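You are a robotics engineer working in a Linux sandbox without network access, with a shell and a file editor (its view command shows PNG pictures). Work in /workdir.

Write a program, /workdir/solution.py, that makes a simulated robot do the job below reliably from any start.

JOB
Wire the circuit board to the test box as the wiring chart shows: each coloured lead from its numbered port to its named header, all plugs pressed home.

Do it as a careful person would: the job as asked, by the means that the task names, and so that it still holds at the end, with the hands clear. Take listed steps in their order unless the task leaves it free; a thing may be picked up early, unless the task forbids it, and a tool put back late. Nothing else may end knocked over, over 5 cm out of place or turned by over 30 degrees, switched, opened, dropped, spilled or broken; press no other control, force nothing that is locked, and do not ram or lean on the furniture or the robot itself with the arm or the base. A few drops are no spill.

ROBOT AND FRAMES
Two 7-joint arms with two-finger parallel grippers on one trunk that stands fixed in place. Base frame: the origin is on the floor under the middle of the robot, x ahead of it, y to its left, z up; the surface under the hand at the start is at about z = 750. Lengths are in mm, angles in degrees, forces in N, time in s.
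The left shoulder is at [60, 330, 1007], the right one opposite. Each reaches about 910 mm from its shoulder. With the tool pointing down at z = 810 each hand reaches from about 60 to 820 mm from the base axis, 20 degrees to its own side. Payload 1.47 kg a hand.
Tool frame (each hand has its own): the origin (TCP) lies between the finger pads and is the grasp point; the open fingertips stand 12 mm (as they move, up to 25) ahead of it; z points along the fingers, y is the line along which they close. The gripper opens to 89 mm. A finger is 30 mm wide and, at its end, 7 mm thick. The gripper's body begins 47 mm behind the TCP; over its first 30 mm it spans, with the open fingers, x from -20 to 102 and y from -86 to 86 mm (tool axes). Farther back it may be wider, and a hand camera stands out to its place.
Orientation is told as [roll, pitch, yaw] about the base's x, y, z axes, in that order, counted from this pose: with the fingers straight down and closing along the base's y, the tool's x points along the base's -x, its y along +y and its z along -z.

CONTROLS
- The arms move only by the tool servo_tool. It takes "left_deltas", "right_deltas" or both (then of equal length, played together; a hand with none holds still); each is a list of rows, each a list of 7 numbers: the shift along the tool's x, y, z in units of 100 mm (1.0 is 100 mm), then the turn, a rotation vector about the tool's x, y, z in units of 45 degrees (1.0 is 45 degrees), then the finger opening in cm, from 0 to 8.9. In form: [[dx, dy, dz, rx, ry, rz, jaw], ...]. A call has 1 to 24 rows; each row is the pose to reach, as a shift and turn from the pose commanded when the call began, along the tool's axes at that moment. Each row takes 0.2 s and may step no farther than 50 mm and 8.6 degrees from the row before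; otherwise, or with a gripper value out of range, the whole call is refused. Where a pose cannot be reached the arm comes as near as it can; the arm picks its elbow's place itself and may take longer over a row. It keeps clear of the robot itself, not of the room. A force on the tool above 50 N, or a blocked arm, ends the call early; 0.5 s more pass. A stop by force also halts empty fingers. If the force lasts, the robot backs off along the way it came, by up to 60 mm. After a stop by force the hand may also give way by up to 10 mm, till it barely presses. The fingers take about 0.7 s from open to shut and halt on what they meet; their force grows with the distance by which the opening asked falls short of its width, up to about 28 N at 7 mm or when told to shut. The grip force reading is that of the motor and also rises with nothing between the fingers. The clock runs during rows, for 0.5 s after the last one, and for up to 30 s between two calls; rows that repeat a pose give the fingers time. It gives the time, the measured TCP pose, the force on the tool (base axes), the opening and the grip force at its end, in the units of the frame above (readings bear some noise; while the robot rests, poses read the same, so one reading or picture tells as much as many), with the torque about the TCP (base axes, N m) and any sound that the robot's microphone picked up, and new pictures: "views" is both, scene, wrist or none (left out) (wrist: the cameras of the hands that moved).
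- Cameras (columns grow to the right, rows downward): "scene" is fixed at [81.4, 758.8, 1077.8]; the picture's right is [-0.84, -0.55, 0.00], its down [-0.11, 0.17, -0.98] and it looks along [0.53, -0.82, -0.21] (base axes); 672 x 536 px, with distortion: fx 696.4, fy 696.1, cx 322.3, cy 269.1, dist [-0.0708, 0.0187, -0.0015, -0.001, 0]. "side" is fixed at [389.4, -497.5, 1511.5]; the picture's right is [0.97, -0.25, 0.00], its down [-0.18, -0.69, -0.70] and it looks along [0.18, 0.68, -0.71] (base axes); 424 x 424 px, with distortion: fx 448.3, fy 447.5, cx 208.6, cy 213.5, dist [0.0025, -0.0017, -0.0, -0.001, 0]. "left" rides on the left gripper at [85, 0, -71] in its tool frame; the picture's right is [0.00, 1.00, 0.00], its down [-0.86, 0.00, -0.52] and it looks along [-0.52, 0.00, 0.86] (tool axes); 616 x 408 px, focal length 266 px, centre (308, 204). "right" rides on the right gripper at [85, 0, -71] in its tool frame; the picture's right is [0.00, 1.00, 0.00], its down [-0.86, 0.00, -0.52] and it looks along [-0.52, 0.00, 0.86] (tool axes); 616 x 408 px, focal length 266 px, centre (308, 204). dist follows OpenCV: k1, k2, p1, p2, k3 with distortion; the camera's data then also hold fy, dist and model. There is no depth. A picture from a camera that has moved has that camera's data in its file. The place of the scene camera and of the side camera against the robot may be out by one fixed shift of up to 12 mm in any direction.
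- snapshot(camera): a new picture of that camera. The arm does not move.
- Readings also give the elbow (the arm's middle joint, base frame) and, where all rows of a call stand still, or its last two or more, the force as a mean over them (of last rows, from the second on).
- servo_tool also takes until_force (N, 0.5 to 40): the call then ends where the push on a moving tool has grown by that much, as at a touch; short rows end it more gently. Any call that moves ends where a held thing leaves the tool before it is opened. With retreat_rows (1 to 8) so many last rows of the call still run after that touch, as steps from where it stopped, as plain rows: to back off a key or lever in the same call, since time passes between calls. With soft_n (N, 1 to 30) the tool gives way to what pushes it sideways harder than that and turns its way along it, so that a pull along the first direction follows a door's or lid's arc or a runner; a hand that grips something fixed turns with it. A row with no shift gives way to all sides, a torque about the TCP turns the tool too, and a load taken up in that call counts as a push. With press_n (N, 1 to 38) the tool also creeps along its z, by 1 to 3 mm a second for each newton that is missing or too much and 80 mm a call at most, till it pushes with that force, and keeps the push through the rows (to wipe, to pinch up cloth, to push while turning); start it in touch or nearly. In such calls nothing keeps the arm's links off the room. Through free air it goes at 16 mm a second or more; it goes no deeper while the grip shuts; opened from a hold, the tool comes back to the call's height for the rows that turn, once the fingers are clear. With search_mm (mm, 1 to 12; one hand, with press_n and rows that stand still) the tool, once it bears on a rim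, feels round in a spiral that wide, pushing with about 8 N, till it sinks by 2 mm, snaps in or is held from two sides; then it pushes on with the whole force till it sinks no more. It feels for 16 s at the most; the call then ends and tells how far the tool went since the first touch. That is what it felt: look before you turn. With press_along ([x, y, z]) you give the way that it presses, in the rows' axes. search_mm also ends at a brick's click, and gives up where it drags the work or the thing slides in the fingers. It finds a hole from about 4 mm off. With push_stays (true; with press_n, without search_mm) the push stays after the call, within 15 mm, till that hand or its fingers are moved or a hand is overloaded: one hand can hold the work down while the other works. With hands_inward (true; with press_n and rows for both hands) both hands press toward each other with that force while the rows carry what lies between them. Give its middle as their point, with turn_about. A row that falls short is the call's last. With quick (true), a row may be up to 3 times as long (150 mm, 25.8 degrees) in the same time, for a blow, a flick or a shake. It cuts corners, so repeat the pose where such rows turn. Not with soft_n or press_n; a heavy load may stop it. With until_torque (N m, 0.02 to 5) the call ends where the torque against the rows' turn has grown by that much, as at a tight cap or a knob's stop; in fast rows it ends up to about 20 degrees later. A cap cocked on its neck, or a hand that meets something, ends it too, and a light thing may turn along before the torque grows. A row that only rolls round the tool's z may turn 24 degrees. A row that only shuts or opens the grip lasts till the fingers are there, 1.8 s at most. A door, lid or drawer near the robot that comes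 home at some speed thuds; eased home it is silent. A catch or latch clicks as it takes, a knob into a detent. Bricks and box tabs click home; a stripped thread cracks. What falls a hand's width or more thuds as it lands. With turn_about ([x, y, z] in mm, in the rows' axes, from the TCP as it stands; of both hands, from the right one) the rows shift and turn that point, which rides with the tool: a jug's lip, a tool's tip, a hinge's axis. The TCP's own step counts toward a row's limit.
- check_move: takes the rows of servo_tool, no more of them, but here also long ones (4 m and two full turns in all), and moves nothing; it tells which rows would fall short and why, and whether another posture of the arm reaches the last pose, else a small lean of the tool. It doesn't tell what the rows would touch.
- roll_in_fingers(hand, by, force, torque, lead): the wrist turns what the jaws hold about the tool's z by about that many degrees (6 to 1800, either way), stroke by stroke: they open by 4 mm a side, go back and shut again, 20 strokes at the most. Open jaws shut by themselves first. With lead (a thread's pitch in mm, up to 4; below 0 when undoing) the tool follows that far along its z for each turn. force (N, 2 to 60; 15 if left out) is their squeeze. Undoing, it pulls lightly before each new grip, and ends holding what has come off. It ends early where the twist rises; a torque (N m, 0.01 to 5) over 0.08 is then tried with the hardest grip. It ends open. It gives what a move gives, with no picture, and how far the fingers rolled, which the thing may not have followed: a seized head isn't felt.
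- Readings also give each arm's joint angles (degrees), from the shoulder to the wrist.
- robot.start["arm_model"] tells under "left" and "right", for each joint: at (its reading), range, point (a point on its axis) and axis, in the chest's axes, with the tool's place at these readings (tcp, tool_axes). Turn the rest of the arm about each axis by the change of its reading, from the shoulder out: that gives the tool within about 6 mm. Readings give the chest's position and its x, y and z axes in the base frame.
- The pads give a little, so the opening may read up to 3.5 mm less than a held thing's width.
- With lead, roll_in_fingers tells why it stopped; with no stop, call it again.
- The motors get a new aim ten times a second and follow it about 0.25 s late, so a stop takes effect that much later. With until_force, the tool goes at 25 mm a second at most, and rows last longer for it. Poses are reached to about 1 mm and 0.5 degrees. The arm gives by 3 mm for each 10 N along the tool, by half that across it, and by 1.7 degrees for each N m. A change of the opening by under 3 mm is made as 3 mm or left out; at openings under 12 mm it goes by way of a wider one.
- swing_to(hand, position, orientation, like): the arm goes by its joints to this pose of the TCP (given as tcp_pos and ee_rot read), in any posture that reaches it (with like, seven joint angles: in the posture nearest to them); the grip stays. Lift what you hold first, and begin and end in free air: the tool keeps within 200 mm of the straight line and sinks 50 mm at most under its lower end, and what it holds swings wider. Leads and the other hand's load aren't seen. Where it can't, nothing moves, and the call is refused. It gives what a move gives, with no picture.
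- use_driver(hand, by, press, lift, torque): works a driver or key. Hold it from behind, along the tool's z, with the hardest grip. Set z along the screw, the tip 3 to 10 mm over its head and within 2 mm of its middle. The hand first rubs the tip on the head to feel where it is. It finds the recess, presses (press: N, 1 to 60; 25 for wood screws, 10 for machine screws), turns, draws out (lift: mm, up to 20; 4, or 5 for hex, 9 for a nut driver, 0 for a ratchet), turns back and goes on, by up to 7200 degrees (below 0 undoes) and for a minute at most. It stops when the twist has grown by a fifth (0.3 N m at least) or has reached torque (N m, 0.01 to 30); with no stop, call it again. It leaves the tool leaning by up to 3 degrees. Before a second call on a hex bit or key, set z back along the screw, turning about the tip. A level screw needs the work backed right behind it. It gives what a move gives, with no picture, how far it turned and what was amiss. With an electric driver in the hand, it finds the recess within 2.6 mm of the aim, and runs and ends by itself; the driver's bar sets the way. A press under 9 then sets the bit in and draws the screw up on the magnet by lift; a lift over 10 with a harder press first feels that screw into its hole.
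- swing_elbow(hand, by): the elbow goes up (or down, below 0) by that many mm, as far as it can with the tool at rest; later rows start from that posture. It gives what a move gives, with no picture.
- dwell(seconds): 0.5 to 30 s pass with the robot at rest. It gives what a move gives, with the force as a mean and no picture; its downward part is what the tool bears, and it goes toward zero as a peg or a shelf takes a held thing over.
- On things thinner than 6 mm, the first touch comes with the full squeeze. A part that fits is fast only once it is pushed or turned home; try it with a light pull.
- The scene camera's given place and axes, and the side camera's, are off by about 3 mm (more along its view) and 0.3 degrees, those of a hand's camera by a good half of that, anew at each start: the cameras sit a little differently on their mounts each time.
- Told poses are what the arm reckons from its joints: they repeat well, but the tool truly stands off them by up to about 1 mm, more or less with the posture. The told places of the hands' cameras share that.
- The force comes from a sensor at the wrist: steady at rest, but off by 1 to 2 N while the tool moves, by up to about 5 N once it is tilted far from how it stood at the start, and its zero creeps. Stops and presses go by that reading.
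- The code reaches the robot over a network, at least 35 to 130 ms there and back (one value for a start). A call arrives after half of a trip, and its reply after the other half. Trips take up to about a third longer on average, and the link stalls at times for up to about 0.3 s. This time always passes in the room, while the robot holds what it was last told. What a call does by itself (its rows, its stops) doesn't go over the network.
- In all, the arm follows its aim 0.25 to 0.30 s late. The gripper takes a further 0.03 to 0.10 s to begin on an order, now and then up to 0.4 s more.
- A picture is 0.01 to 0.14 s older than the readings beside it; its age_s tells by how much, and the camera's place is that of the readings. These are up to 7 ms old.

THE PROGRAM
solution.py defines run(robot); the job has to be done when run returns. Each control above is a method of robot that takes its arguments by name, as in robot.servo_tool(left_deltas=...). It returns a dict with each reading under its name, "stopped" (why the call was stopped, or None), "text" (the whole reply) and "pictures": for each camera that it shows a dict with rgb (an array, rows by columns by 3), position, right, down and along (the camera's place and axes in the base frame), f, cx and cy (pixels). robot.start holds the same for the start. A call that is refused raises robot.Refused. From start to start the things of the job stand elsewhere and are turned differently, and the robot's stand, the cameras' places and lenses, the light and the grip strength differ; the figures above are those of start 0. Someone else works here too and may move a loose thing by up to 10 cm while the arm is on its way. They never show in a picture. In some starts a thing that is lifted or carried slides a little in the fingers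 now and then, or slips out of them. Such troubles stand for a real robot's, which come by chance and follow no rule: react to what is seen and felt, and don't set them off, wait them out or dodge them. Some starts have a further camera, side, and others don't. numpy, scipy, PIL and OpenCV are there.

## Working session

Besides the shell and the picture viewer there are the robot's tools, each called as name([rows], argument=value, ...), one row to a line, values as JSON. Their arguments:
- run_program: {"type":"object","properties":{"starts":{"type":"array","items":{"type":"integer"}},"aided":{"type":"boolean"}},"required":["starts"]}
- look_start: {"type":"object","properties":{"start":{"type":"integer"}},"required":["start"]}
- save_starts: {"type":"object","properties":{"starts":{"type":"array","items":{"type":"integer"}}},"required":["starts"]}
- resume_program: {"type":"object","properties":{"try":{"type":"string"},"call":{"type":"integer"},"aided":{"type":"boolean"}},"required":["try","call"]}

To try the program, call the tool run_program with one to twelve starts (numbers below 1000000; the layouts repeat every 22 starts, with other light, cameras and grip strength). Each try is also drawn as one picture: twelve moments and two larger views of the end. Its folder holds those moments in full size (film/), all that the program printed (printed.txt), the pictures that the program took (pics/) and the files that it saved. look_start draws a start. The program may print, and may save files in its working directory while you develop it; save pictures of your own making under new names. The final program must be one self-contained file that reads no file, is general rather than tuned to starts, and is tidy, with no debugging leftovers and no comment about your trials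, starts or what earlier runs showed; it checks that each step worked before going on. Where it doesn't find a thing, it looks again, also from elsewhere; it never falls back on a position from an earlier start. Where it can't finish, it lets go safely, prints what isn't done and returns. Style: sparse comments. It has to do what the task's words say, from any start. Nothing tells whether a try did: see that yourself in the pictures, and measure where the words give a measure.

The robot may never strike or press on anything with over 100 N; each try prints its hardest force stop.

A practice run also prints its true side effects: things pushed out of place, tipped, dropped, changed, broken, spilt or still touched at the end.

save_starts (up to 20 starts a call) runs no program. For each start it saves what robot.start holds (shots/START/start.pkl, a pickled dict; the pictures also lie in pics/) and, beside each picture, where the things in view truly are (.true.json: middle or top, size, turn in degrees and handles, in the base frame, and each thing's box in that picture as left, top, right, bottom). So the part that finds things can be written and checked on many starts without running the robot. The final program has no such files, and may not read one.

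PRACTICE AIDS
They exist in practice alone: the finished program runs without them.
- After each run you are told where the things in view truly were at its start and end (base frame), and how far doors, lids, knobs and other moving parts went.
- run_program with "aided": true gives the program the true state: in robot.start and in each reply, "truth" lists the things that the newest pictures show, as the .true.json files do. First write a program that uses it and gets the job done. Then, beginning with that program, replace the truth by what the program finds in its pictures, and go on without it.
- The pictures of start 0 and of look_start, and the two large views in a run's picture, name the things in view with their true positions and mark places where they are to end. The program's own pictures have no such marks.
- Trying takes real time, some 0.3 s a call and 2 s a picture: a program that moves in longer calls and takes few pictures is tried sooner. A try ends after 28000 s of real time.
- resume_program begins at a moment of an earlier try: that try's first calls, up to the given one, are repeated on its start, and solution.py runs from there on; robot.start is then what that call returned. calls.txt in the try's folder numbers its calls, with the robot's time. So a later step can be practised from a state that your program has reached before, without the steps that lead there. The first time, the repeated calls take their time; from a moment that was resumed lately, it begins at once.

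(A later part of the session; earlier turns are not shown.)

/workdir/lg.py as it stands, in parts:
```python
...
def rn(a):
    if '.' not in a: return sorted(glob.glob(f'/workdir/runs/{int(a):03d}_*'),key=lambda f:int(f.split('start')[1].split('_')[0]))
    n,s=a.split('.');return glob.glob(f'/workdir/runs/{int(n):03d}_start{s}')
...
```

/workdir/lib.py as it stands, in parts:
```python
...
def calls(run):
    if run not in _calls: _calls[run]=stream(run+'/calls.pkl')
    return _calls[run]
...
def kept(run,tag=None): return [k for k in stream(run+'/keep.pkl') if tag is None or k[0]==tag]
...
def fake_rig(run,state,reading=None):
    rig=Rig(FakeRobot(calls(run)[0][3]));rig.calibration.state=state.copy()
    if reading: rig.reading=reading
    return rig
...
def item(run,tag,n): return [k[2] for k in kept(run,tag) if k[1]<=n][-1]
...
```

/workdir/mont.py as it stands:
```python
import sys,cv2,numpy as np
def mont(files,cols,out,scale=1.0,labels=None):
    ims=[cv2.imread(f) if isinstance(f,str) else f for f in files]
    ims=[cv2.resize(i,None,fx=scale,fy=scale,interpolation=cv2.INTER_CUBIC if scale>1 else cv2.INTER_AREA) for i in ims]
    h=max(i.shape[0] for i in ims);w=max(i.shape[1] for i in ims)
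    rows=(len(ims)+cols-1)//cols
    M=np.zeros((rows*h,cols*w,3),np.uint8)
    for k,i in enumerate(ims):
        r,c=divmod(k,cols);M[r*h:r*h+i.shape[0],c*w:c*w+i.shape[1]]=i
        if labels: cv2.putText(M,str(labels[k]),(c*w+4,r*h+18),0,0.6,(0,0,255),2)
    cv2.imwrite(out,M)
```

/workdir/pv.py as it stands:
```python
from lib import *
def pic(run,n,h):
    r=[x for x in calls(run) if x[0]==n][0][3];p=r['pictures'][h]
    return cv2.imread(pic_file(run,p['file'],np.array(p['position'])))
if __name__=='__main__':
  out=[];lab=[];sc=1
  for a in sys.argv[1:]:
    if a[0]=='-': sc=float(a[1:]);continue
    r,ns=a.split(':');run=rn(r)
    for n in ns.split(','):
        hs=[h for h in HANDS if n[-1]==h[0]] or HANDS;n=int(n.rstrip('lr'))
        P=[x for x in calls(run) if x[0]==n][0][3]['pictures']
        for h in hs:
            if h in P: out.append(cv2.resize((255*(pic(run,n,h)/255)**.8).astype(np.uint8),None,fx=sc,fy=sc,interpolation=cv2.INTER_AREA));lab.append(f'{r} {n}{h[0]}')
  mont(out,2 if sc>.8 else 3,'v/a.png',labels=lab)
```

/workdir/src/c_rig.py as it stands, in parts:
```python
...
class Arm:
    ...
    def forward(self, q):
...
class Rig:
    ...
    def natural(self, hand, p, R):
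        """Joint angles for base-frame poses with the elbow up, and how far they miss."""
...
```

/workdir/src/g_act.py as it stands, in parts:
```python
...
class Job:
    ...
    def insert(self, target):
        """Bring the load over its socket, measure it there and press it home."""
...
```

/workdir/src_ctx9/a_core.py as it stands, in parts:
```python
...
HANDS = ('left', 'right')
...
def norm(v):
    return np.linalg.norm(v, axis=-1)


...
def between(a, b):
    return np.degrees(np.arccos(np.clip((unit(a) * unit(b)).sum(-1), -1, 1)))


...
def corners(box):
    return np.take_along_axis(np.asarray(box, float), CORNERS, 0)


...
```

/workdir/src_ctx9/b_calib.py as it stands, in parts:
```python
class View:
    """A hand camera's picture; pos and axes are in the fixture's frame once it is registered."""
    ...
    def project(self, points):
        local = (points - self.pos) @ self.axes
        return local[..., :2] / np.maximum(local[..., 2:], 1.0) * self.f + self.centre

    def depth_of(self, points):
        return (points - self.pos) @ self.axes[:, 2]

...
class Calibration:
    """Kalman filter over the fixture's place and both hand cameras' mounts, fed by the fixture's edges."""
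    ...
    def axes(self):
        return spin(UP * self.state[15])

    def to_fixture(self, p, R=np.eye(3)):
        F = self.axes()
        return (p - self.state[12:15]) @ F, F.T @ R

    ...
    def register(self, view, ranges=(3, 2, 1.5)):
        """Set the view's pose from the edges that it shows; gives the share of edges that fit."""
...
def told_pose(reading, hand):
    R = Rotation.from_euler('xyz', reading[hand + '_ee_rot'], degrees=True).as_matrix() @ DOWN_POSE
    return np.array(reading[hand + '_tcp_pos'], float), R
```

View /workdir/v/a.png

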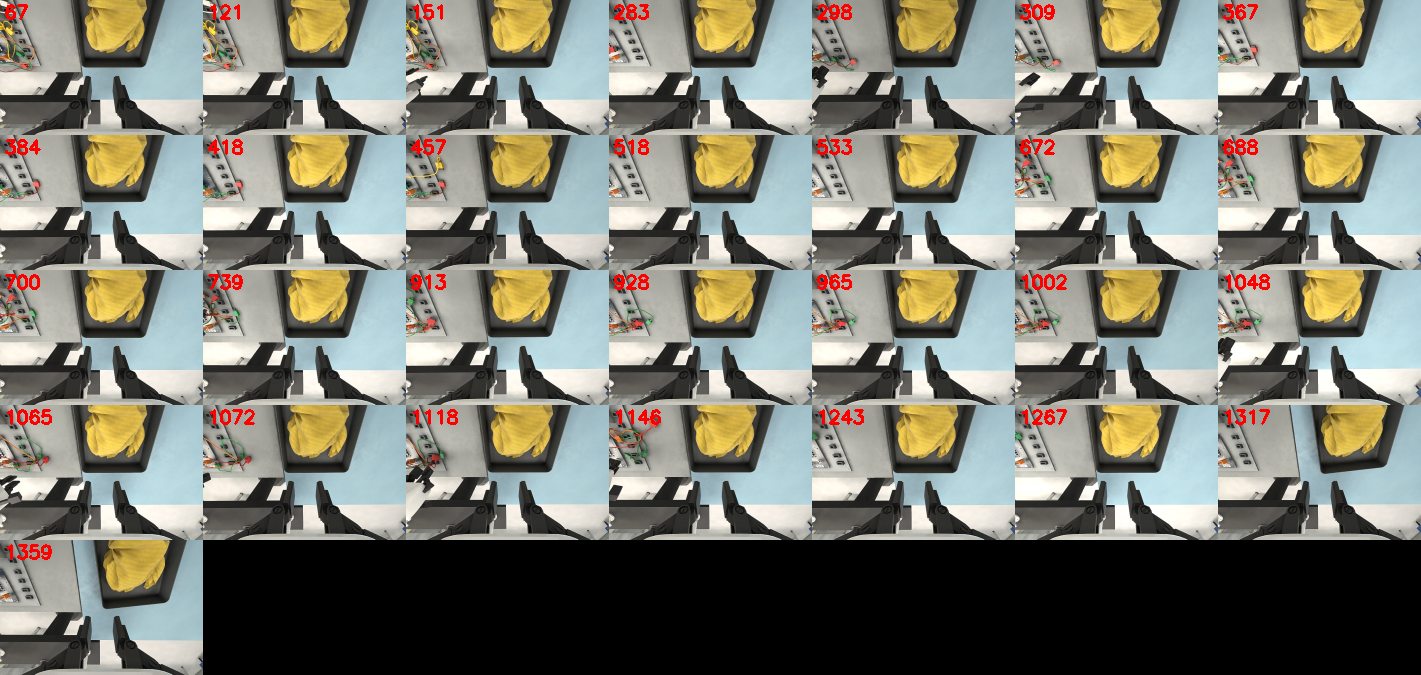

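```bash
cd /workdir && export OMP_NUM_THREADS=1 OPENBLAS_NUM_THREADS=1 && python lg.py 21.83 -r1266:1316 -a -w170 | grep -v "seated?" | cut -c1-170; cat > t51.py <<'E'
from lib import *
run=rn(sys.argv[1]);lo,hi=map(int,sys.argv[2].split(':'));h=sys.argv[3]
st=item(run,'scene',lo)['state'];rig=fake_rig(run,st);c=rig.calibration;last=None
for n,name,kw,r in calls(run):
    if lo<=n<=hi and h+'_tcp_pos' in r:
        p,R=c.to_fixture(*told_pose(r,h));q=np.radians(r[h+'_joint angles'])
        if last is not None and norm(p-last)<5: continue
        last=p
        J=c.to_fixture(rig.arms[h].forward(q[None])[2][0])[0]
        qn=rig.natural(h,*told_pose(r,h))[0];Jn=c.to_fixture(rig.arms[h].forward(qn)[2][0])[0]
        print(n,name[:5],p.round(),R[:,2].round(2),'wrist',J[5].round(),'elbow',J[3].round(),'nat',Jn[3].round(),np.degrees(q).round())
E
python t51.py 21.83 1266:1316 right; python t51.py 21.85 428:463 right;  python t51.py 21.85 836:850 left
```

```text
== 021_start83
1266 go None l [-0.1 0.3 -0.5] [44. 44. -51. 67. 41. 80. -4.] r [0.1 -0.1 0.5] [43. 45. -47. 63. 40. 80. 1.]
1266 shares [0.8 0.8 0.9 0.9 0.8 0.8 0.8 0.8]
1266 survey [2, 2, 2, 2, 2, 2] 11 []
1266 STEP 44 9.2 l green [71.9 -107.5 20.5] pass twice w16 o29 a99 r-23 f11 ang80 tilt25 roll0 [9.2 9.2 9.7 9.8 13. 13.1 14.3]
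1267 go None l [0.4 -0.1 0.6] [60. 44. -39. 87. 59. 48. -30.] r [-0. -0.6 0.1] [29. 27. -61. 78. 24. 88. -30.]
1267 near 0.68 fit 0.77 0.84 [-0. -0.1 -0.] [-0.2 0.5 0.2]
1269 down None [-0.2 0.9 0.1] [1. 1.2 -1.6]
1271 stage 2.0 0.1 [1. 1.2 -1.6]
1272 shut 16.0 [16.] [96.1] [0.9 0.6 -1.4] None
1273 carry None [0. -0.2 0.6] [1. 1. -2.] 16.0 [57. 49. -35. 83. 60. 45. -29.]
1273 way pass twice {'direct': inf, 'pass': inf, 'pass twice': 5.6, 'shift': 9.6}
1273 handover 2.45 [50. -100. 150.] [-0. -0.8 0.6] entry [30. 0. -3.] area [96.] [180.] [16.]
1274 carry None [0.1 0.2 -0.4] [1.2 0.9 -1.8] 16.0 [50. 39. -37. 93. 83. 66. 66.]
1275 go None r [-0.2 0.6 0.2] [31. 24. -31. 100. 67. 74. -117.] l [0.2 -0. 0.2] [51. 39. -37. 93. 83. 66. 66.]
1275 held [0.8 0.8] 0.0 fit 0.8 356.5 [0.1 -0.9 -1.8] [-0.2 0.3 0.1]
1277 in None [0.7 -0.3 0.4] [96.]
1280 stage 2.0 0.1 [-0.5 0.8 1.2]
1281 took 16.5 [16.] [-1. -0.1 1.2] None
1283 let go None [-0.2 0.2 0.] [49.3 10.8 260.2] [-1.2 0.6 -0.1]
1284 go None l [-0.3 -0.2 0.1] [22. 25. -56. 79. 21. 87. -33.]
1284 way pass {'direct': inf, 'pass': 2.3, 'pass twice': inf, 'shift': 9.6}
1284 handover 8.84 [50. -100. 150.] [-0.1 -1. -0.2] entry [30. 0. -3.] area [93.7] [20.] [16.]
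1285 carry None [0.4 -0.5 0.1] [-0.1 0.8 1.8] 16.0 [8. 47. -14. 104. 103. 104. -118.]
1286 go None l [-1. 0.1 0.6] [18. 45. -10. 100. 112. 93. -114.] r [-0.5 0. -0.2] [8. 47. -14. 104. 103. 104. -118.]
1286 held [0.6 0.7] 0.0 fit 0.81 323.54 [-0.7 0.1 -0.] [-0.4 -3.1 -0.]
1288 in None [0.4 -0.2 -1.] [113.7]
1291 stage 2.0 0.1 [1. 1. -0.8]
1292 took 16.0 [16.] [0.7 0.8 -0.7] None
1294 let go None [0.1 -0. -0.2] [32.8 -248.1 174.4] [0.2 0.5 1.2]
1295 go None r [0.3 -0.3 -0.3] [27. 26. -58. 78. 22. 88. -29.]
1295 way direct {'direct': 4.1, 'pass': inf, 'pass twice': 5.6, 'shift': 9.6}
1295 seat left port 3 tool [[0.98, 0.0, 0.17], [0.17, 0.0, -0.98]]
1296 carry None [-0.3 0.6 -0.2] [0.7 0.9 -2.1] 16.0 [46. 61. -46. 54. 38. 68. 10.]
1297 go None r [0.6 -0. -1.3] [15. 53. -23. 67. 80. 84. -26.] l [-0.2 -1. 0.4] [46. 61. -46. 54. 38. 68. 10.]
1297 held [0.7 0.6] 0.0 fit 0.75 300.32 [2. -0. -0.5] [-0.1 -2.1 0.1]
1297 area [119.4] angle [12.1] cost 2.91
1304 probe (0, 0) [-0.6 0.2] 9.0 8.3@4/2 7.6@7/1 6.1@12/2 1.4@12/2SNAP 1.4 [0.8 1. -1.9] 16.0
1309 let go None [0. 0. -0.2] [143.4 21.3 232.1] [-0. -0.2 -0.2]
1310 go None l [-0.1 -0.9 0.7] [126. 17. -103. 135. 26. 25. 6.] r [-0.4 0.2 -0.7] [76. -1. -50. 132. -17. 24. 42.]
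1311 go None l [-0. 1.2 0.4] [162. 43. -135. 162. 68. 32. -22.] r [0.6 0.1 1.4] [59. -32. -38. 160. -52. 18. 70.]
1312 go None l [0.6 -0.2 -0.8] [138. -22. -129. 106. 8. 45. 3.] r [0.3 0.1 -1.1] [127. -38. -107. 105. -22. 46. 26.]
1313 go None l [-0.3 -0.1 0.] [175. -49. -136. 57. -32. 80. 31.] r [-0.4 -0.8 0.5] [171. -47. -128. 65. -36. 79. 38.]
1313 shares [0.8 0.8 0.9 0.9 0.7 0.7 0.8 0.8]
1314 go None l [-0.2 0.2 0.6] [118. -26. -124. 78. -21. 87. -7.] r [-1.2 -0.3 -0.6] [120. -27. -119. 79. -23. 88. -0.]
1314 untwist left [118.2 -25.6 -123.5 78.2 -21.1 87.2 -6.9]
1315 untwist right [120.2 -27.3 -118.6 78.7 -23.4 87.5 -0.2]
1316 survey [2, 2, 2, 2, 2, 2] 12 []
1316 proud {'FAN': [4.4, 4.5], 'POWER': [2.0, 2.2], 'USB': [5.0, 4.9], 'port 4': [1.1, 1.4], 'port 6': [1.9, 1.9]}
1316 STEP 45 2.2 l FIRM USB tilt18 []
1266 servo [ 129. -130.  226.] [ 0.06  0.14 -0.99] wrist [  39. -165.  465.] elbow [-307. -218.  437.] nat [-293. -289.  459.] [ 43.  45. -47.  63.  40.  80.   1.]
1267 servo [  38. -496.  317.] [ 0.  0. -1.] wrist [ -28. -458.  564.] elbow [-343. -314.  505.] nat [-373. -386.  522.] [ 29.  27. -61.  78.  24.  88. -30.]
1275 servo [  50. -136.  209.] [-0.    0.77 -0.64] wrist [ -17. -303.  395.] elbow [-351. -291.  506.] nat [-346. -361.  510.] [  31.   24.  -31.  100.   67.   74. -117.]
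1276 servo [  49. -107.  188.] [ 0.01  0.77 -0.64] wrist [ -20. -274.  372.] elbow [-347. -281.  500.] nat [-337. -355.  504.] [  32.   26.  -29.  102.   70.   70. -119.]
1277 servo [  49. -124.  162.] [ 0.01  0.77 -0.64] wrist [ -17. -288.  350.] elbow [-337. -283.  495.] nat [-330. -363.  498.] [  30.   28.  -28.  103.   71.   70. -122.]
1285 servo [  44. -127.  139.] [0.09 0.98 0.16] wrist [ -18. -376.  165.] elbow [-255. -326.  419.] nat [-263. -446.  405.] [   8.   47.  -14.  104.  103.  104. -118.]
1294 servo [  33. -248.  174.] [0.09 0.98 0.16] wrist [ -33. -497.  198.] elbow [-263. -373.  432.] nat [-298. -482.  428.] [  -1.   44.  -20.  104.   94.  115. -115.]
1295 servo [  38. -496.  316.] [-0.  0. -1.] wrist [ -28. -459.  563.] elbow [-345. -319.  507.] nat [-371. -386.  521.] [ 27.  26. -58.  78.  22.  88. -29.]
1297 servo [ 165. -126.  160.] [ 0.    0.87 -0.5 ] wrist [  96. -322.  312.] elbow [-245. -301.  396.] nat [-243. -377.  399.] [ 15.  53. -23.  67.  80.  84. -26.]
1310 servo [ -27. -119.  190.] [ 0.43  0.09 -0.9 ] wrist [-183. -190.  383.] elbow [-458. -332.  550.] nat [-460. -329.  550.] [ 76.  -1. -50. 132. -17.  24.  42.]
1311 servo [-152. -156.  183.] [ 0.48  0.27 -0.83] wrist [-293. -287.  355.] elbow [-538. -472.  526.] nat [-583. -395.  540.] [ 59. -32. -38. 160. -52.  18.  70.]
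1312 servo [  82. -204.  209.] [ 0.21  0.4  -0.89] wrist [ -36. -328.  403.] elbow [-346. -475.  477.] nat [-374. -344.  525.] [ 127.  -38. -107.  105.  -22.   46.   26.]
1313 servo [ 116. -113.  214.] [ 0.07  0.03 -1.  ] wrist [  39. -167.  454.] elbow [-264. -345.  433.] nat [-300. -273.  460.] [ 171.  -47. -128.   65.  -36.   79.   38.]
1314 servo [  37. -496.  316.] [ 0.    0.01 -1.  ] wrist [ -40. -496.  563.] elbow [-385. -463.  506.] nat [-374. -386.  523.] [ 120.  -27. -119.   79.  -23.   88.   -0.]
428 servo [  38. -495.  318.] [-0. -0. -1.] wrist [ -36. -513.  565.] elbow [-366. -534.  447.] nat [-372. -385.  523.] [-66.  50.  93.  75. -52. 102.  14.]
430 servo [ -9.  26. 217.] [-0.22  0.53 -0.82] wrist [   9. -165.  390.] elbow [-216. -418.  296.] nat [-330. -289.  492.] [-23.  85. 105.  84. -60.  82. -85.]
431 servo [-20.  47. 193.] [-0.24  0.51 -0.82] wrist [   2. -141.  368.] elbow [-213. -408.  290.] nat [-326. -278.  486.] [-21.  86. 102.  85. -60.  80. -83.]
432 servo [  1.  38. 176.] [-0.24  0.52 -0.82] wrist [  20. -150.  352.] elbow [-211. -405.  284.] nat [-310. -278.  472.] [-21.  87. 101.  81. -60.  80. -87.]
440 servo [ 46.  24. 200.] [0.   1.   0.09] wrist [ -29. -220.  161.] elbow [-267. -477.  127.] nat [-259. -372.  427.] [ -39.  118.   96.  102.  -35.   32. -160.]
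449 servo [ 44.   7. 204.] [-0.    1.    0.09] wrist [ -30. -237.  164.] elbow [-273. -487.  126.] nat [-265. -377.  434.] [ -42.  118.   96.  104.  -35.   33. -160.]
451 servo [ 42.  -2. 207.] [-0.01  1.    0.09] wrist [ -30. -247.  166.] elbow [-277. -493.  126.] nat [-267. -380.  437.] [ -44.  118.   96.  104.  -35.   34. -161.]
453 servo [ 41. -15. 208.] [-0.01  1.    0.09] wrist [ -30. -260.  167.] elbow [-282. -501.  125.] nat [-270. -385.  440.] [ -46.  118.   96.  105.  -34.   36. -161.]
455 servo [ 40. -23. 209.] [-0.01  1.    0.09] wrist [ -30. -268.  168.] elbow [-286. -505.  125.] nat [-273. -387.  443.] [ -47.  118.   96.  106.  -34.   37. -161.]
457 servo [ 41. -29. 212.] [-0.01  1.    0.09] wrist [ -30. -274.  170.] elbow [-288. -508.  125.] nat [-274. -389.  444.] [ -48.  118.   97.  106.  -34.   37. -161.]
459 servo [ 41. -34. 208.] [-0.01  1.    0.09] wrist [ -30. -279.  168.] elbow [-290. -512.  126.] nat [-274. -392.  443.] [ -48.  118.   96.  106.  -34.   38. -161.]
461 servo [  38. -477.  312.] [ 0.    0.07 -1.  ] wrist [ -39. -492.  558.] elbow [-385. -458.  509.] nat [-374. -386.  524.] [-59.  26.  59.  80. -18.  86.  -8.]
462 servo [  38. -496.  317.] [-0.  0. -1.] wrist [ -37. -494.  564.] elbow [-381. -454.  509.] nat [-371. -386.  522.] [-56.  26.  56.  78. -21.  87.  -2.]
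836 servo [100. 115. 236.] [ 0.   -0.87 -0.5 ] wrist [ 32. 312. 390.] elbow [-306.  275.  478.] nat [-308.  343.  479.] [  16.   33.  -22.   87.   72.   84. -118.]
837 servo [ 23. 502. 318.] [-0.   -0.01 -1.  ] wrist [-39. 461. 565.] elbow [-344.  296.  508.] nat [-375.  357.  522.] [ 21.  26. -56.  78.  21.  88. -33.]
839 servo [116. 111. 187.] [-0.06 -0.25 -0.97] wrist [ 57. 165. 432.] elbow [-293.  181.  425.] nat [-283.  267.  453.] [ 41.  49. -51.  66.  51.  86.  68.]
840 servo [116. 106. 153.] [-0.23 -0.87  0.43] wrist [113. 353.  79.] elbow [-209.  332.  218.] nat [-213.  356.  212.] [ -5.  87.   2.  39.  99. 119. -67.]
841 servo [118. 108. 162.] [-0.23 -0.86  0.46] wrist [114. 353.  79.] elbow [-210.  333.  212.] nat [-213.  353.  208.] [ -5.  89.   4.  36. 100. 119. -69.]
845 servo [122. 113. 165.] [-0.24 -0.86  0.46] wrist [117. 356.  80.] elbow [-212.  333.  199.] nat [-214.  346.  196.] [ -5.  91.   4.  32. 100. 119. -67.]
847 servo [124. 117. 167.] [-0.24 -0.86  0.45] wrist [118. 360.  80.] elbow [-214.  334.  189.] nat [-216.  341.  187.] [ -6.  93.   5.  28. 101. 119. -66.]
849 servo [ 23. 500. 317.] [-0.   -0.01 -1.  ] wrist [-40. 460. 565.] elbow [-344.  293.  508.] nat [-375.  356.  522.] [ 22.  26. -57.  78.  22.  88. -34.]
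```

```bash
cd /workdir && export OMP_NUM_THREADS=1 OPENBLAS_NUM_THREADS=1 && cat > t52.py <<'E'
from lib import *
from pv import pic
def V_(run,n,h):
    c=Calibration();c.state=item(run,'scene',max(n,10))['state'].copy();r=[x for x in calls(run) if x[0]==n][0][3]
    v=View({**r['pictures'][h],'rgb':pic(run,n,h)[...,::-1].copy()},h,r);c.register(v);return v
def box(im,v,b,col):
    C=corners(np.reshape(b,(2,3)))
    for i in range(8):
        for k in (1,2,4):
            if not i&k:
                P=np.linspace(C[i],C[i|k],30);P=P[v.depth_of(P)>30]
                if len(P)>1: cv2.polylines(im,[v.project(P).round().astype(np.int32)],False,col,1,cv2.LINE_AA)
if __name__=='__main__':
  ims=[];lab=[]
  for a in sys.argv[1:]:
    r,n=a.split(':');h='left' if n[-1]=='l' else 'right';v=V_(rn(r),int(n[:-1]),h);im=v.rgb[...,::-1].copy()
    box(im,v,[-100,-700,0,300,-405,110],(255,0,255));box(im,v,[-100,405,0,300,700,110],(255,0,255))
    ims.append(im);lab.append(a);print(a,v.pos.round())
  mont(ims,2,'v/a.png',labels=lab)
E
python - <<'E'
import sys;sys.path.insert(0,'/workdir')
from lib import *
import lg
out=[]
for run in lg.rn('21'):
    c=Calibration();c.state=kept(run,'scene')[0][2]['state']
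    for n,name,kw,r in calls(run):
        for h,p in r['pictures'].items():
            if h in HANDS and n:
                pos=c.to_fixture(np.array(p['position']))[0];al=np.array(p['along'])@c.axes()
                for s in (1,-1):
                    d=np.array([50,s*450,50])-pos
                    out.append((s,between(al,d)+abs(al[2])*40+norm(d)/30,run[-11:],n,h,pos.round()))
for s in (1,-1):
    for o in sorted([o for o in out if o[0]==s],key=lambda o:o[1])[:5]: print(o)
E
```

```text
(1, np.float64(21.775150294823177), '021_start87', 529, 'right', array([ 50.,  20., 125.]))
(1, np.float64(25.611785865450393), '021_start80', 715, 'right', array([  4.,  25., 107.]))
(1, np.float64(26.41721949628717), '021_start80', 726, 'right', array([  4.,  20., 113.]))
(1, np.float64(26.48296005937545), '021_start80', 410, 'right', array([  1., -36., 122.]))
(1, np.float64(27.513080657296854), '021_start82', 488, 'right', array([  49., -234.,  119.]))
(-1, np.float64(21.851197108455537), '021_start86', 504, 'left', array([ 51., -13., 125.]))
(-1, np.float64(23.257300810615916), '021_start83', 1275, 'left', array([ 51.,  36., 132.]))
(-1, np.float64(23.282011517511783), '021_start89', 272, 'left', array([ 50.,  38., 131.]))
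(-1, np.float64(24.449555363341332), '021_start84', 428, 'left', array([ 50., -17., 111.]))
(-1, np.float64(25.96036544078609), '021_start87', 285, 'left', array([  1.,  33., 118.]))
```

```bash
cd /workdir && export OMP_NUM_THREADS=1 OPENBLAS_NUM_THREADS=1 && python t52.py 21.87:529r 21.80:715r 21.86:504l 21.84:428l 21.83:1267r 21.83:1r
```

```text
21.87:529r [ 50.  15. 125.]
21.80:715r [  2.  20. 106.]
21.86:504l [ 51. -13. 127.]
21.84:428l [ 51. -16. 112.]
21.83:1267r [ 125. -497.  392.]Traceback (most recent call last):
  File "/workdir/t52.py", line 16, in <module>
    r,n=a.split(':');h='left' if n[-1]=='l' else 'right';v=V_(rn(r),int(n[:-1]),h);im=v.rgb[...,::-1].copy()
                                                           ~~^^^^^^^^^^^^^^^^^^^^^
  File "/workdir/t52.py", line 5, in V_
    v=View({**r['pictures'][h],'rgb':pic(run,n,h)[...,::-1].copy()},h,r);c.register(v);return v
              ~~~~~~~~~~~~~^^^
KeyError: 'right'
```

View /workdir/v/a.png

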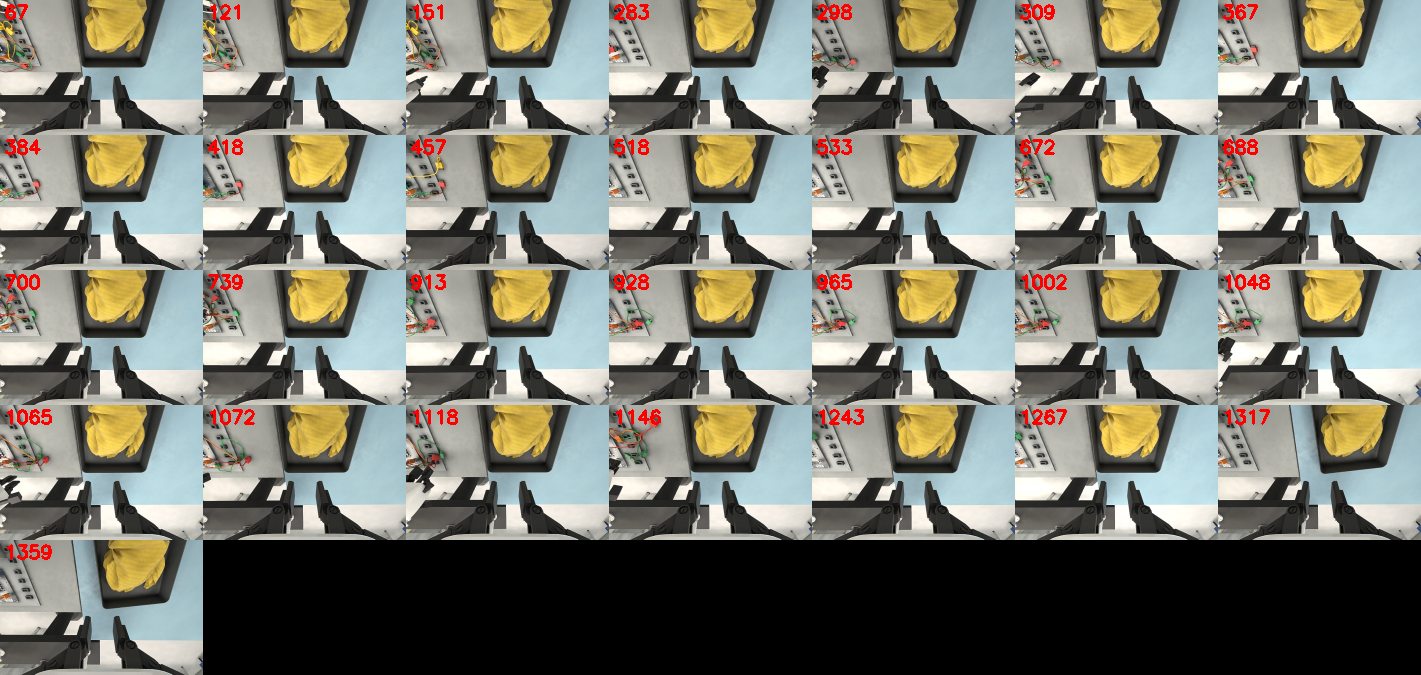

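```bash
cd /workdir && export OMP_NUM_THREADS=1 OPENBLAS_NUM_THREADS=1 && python t52.py 21.87:529r 21.82:488r 21.86:504l 21.84:428l 21.83:1267r 21.83:1297l
```

```text
21.87:529r [ 50.  15. 125.]
21.82:488r [  51. -238.  119.]
21.86:504l [ 51. -13. 127.]
21.84:428l [ 51. -16. 112.]
21.83:1267r [ 125. -497.  392.]
21.83:1297l [239.  22. 207.]
```

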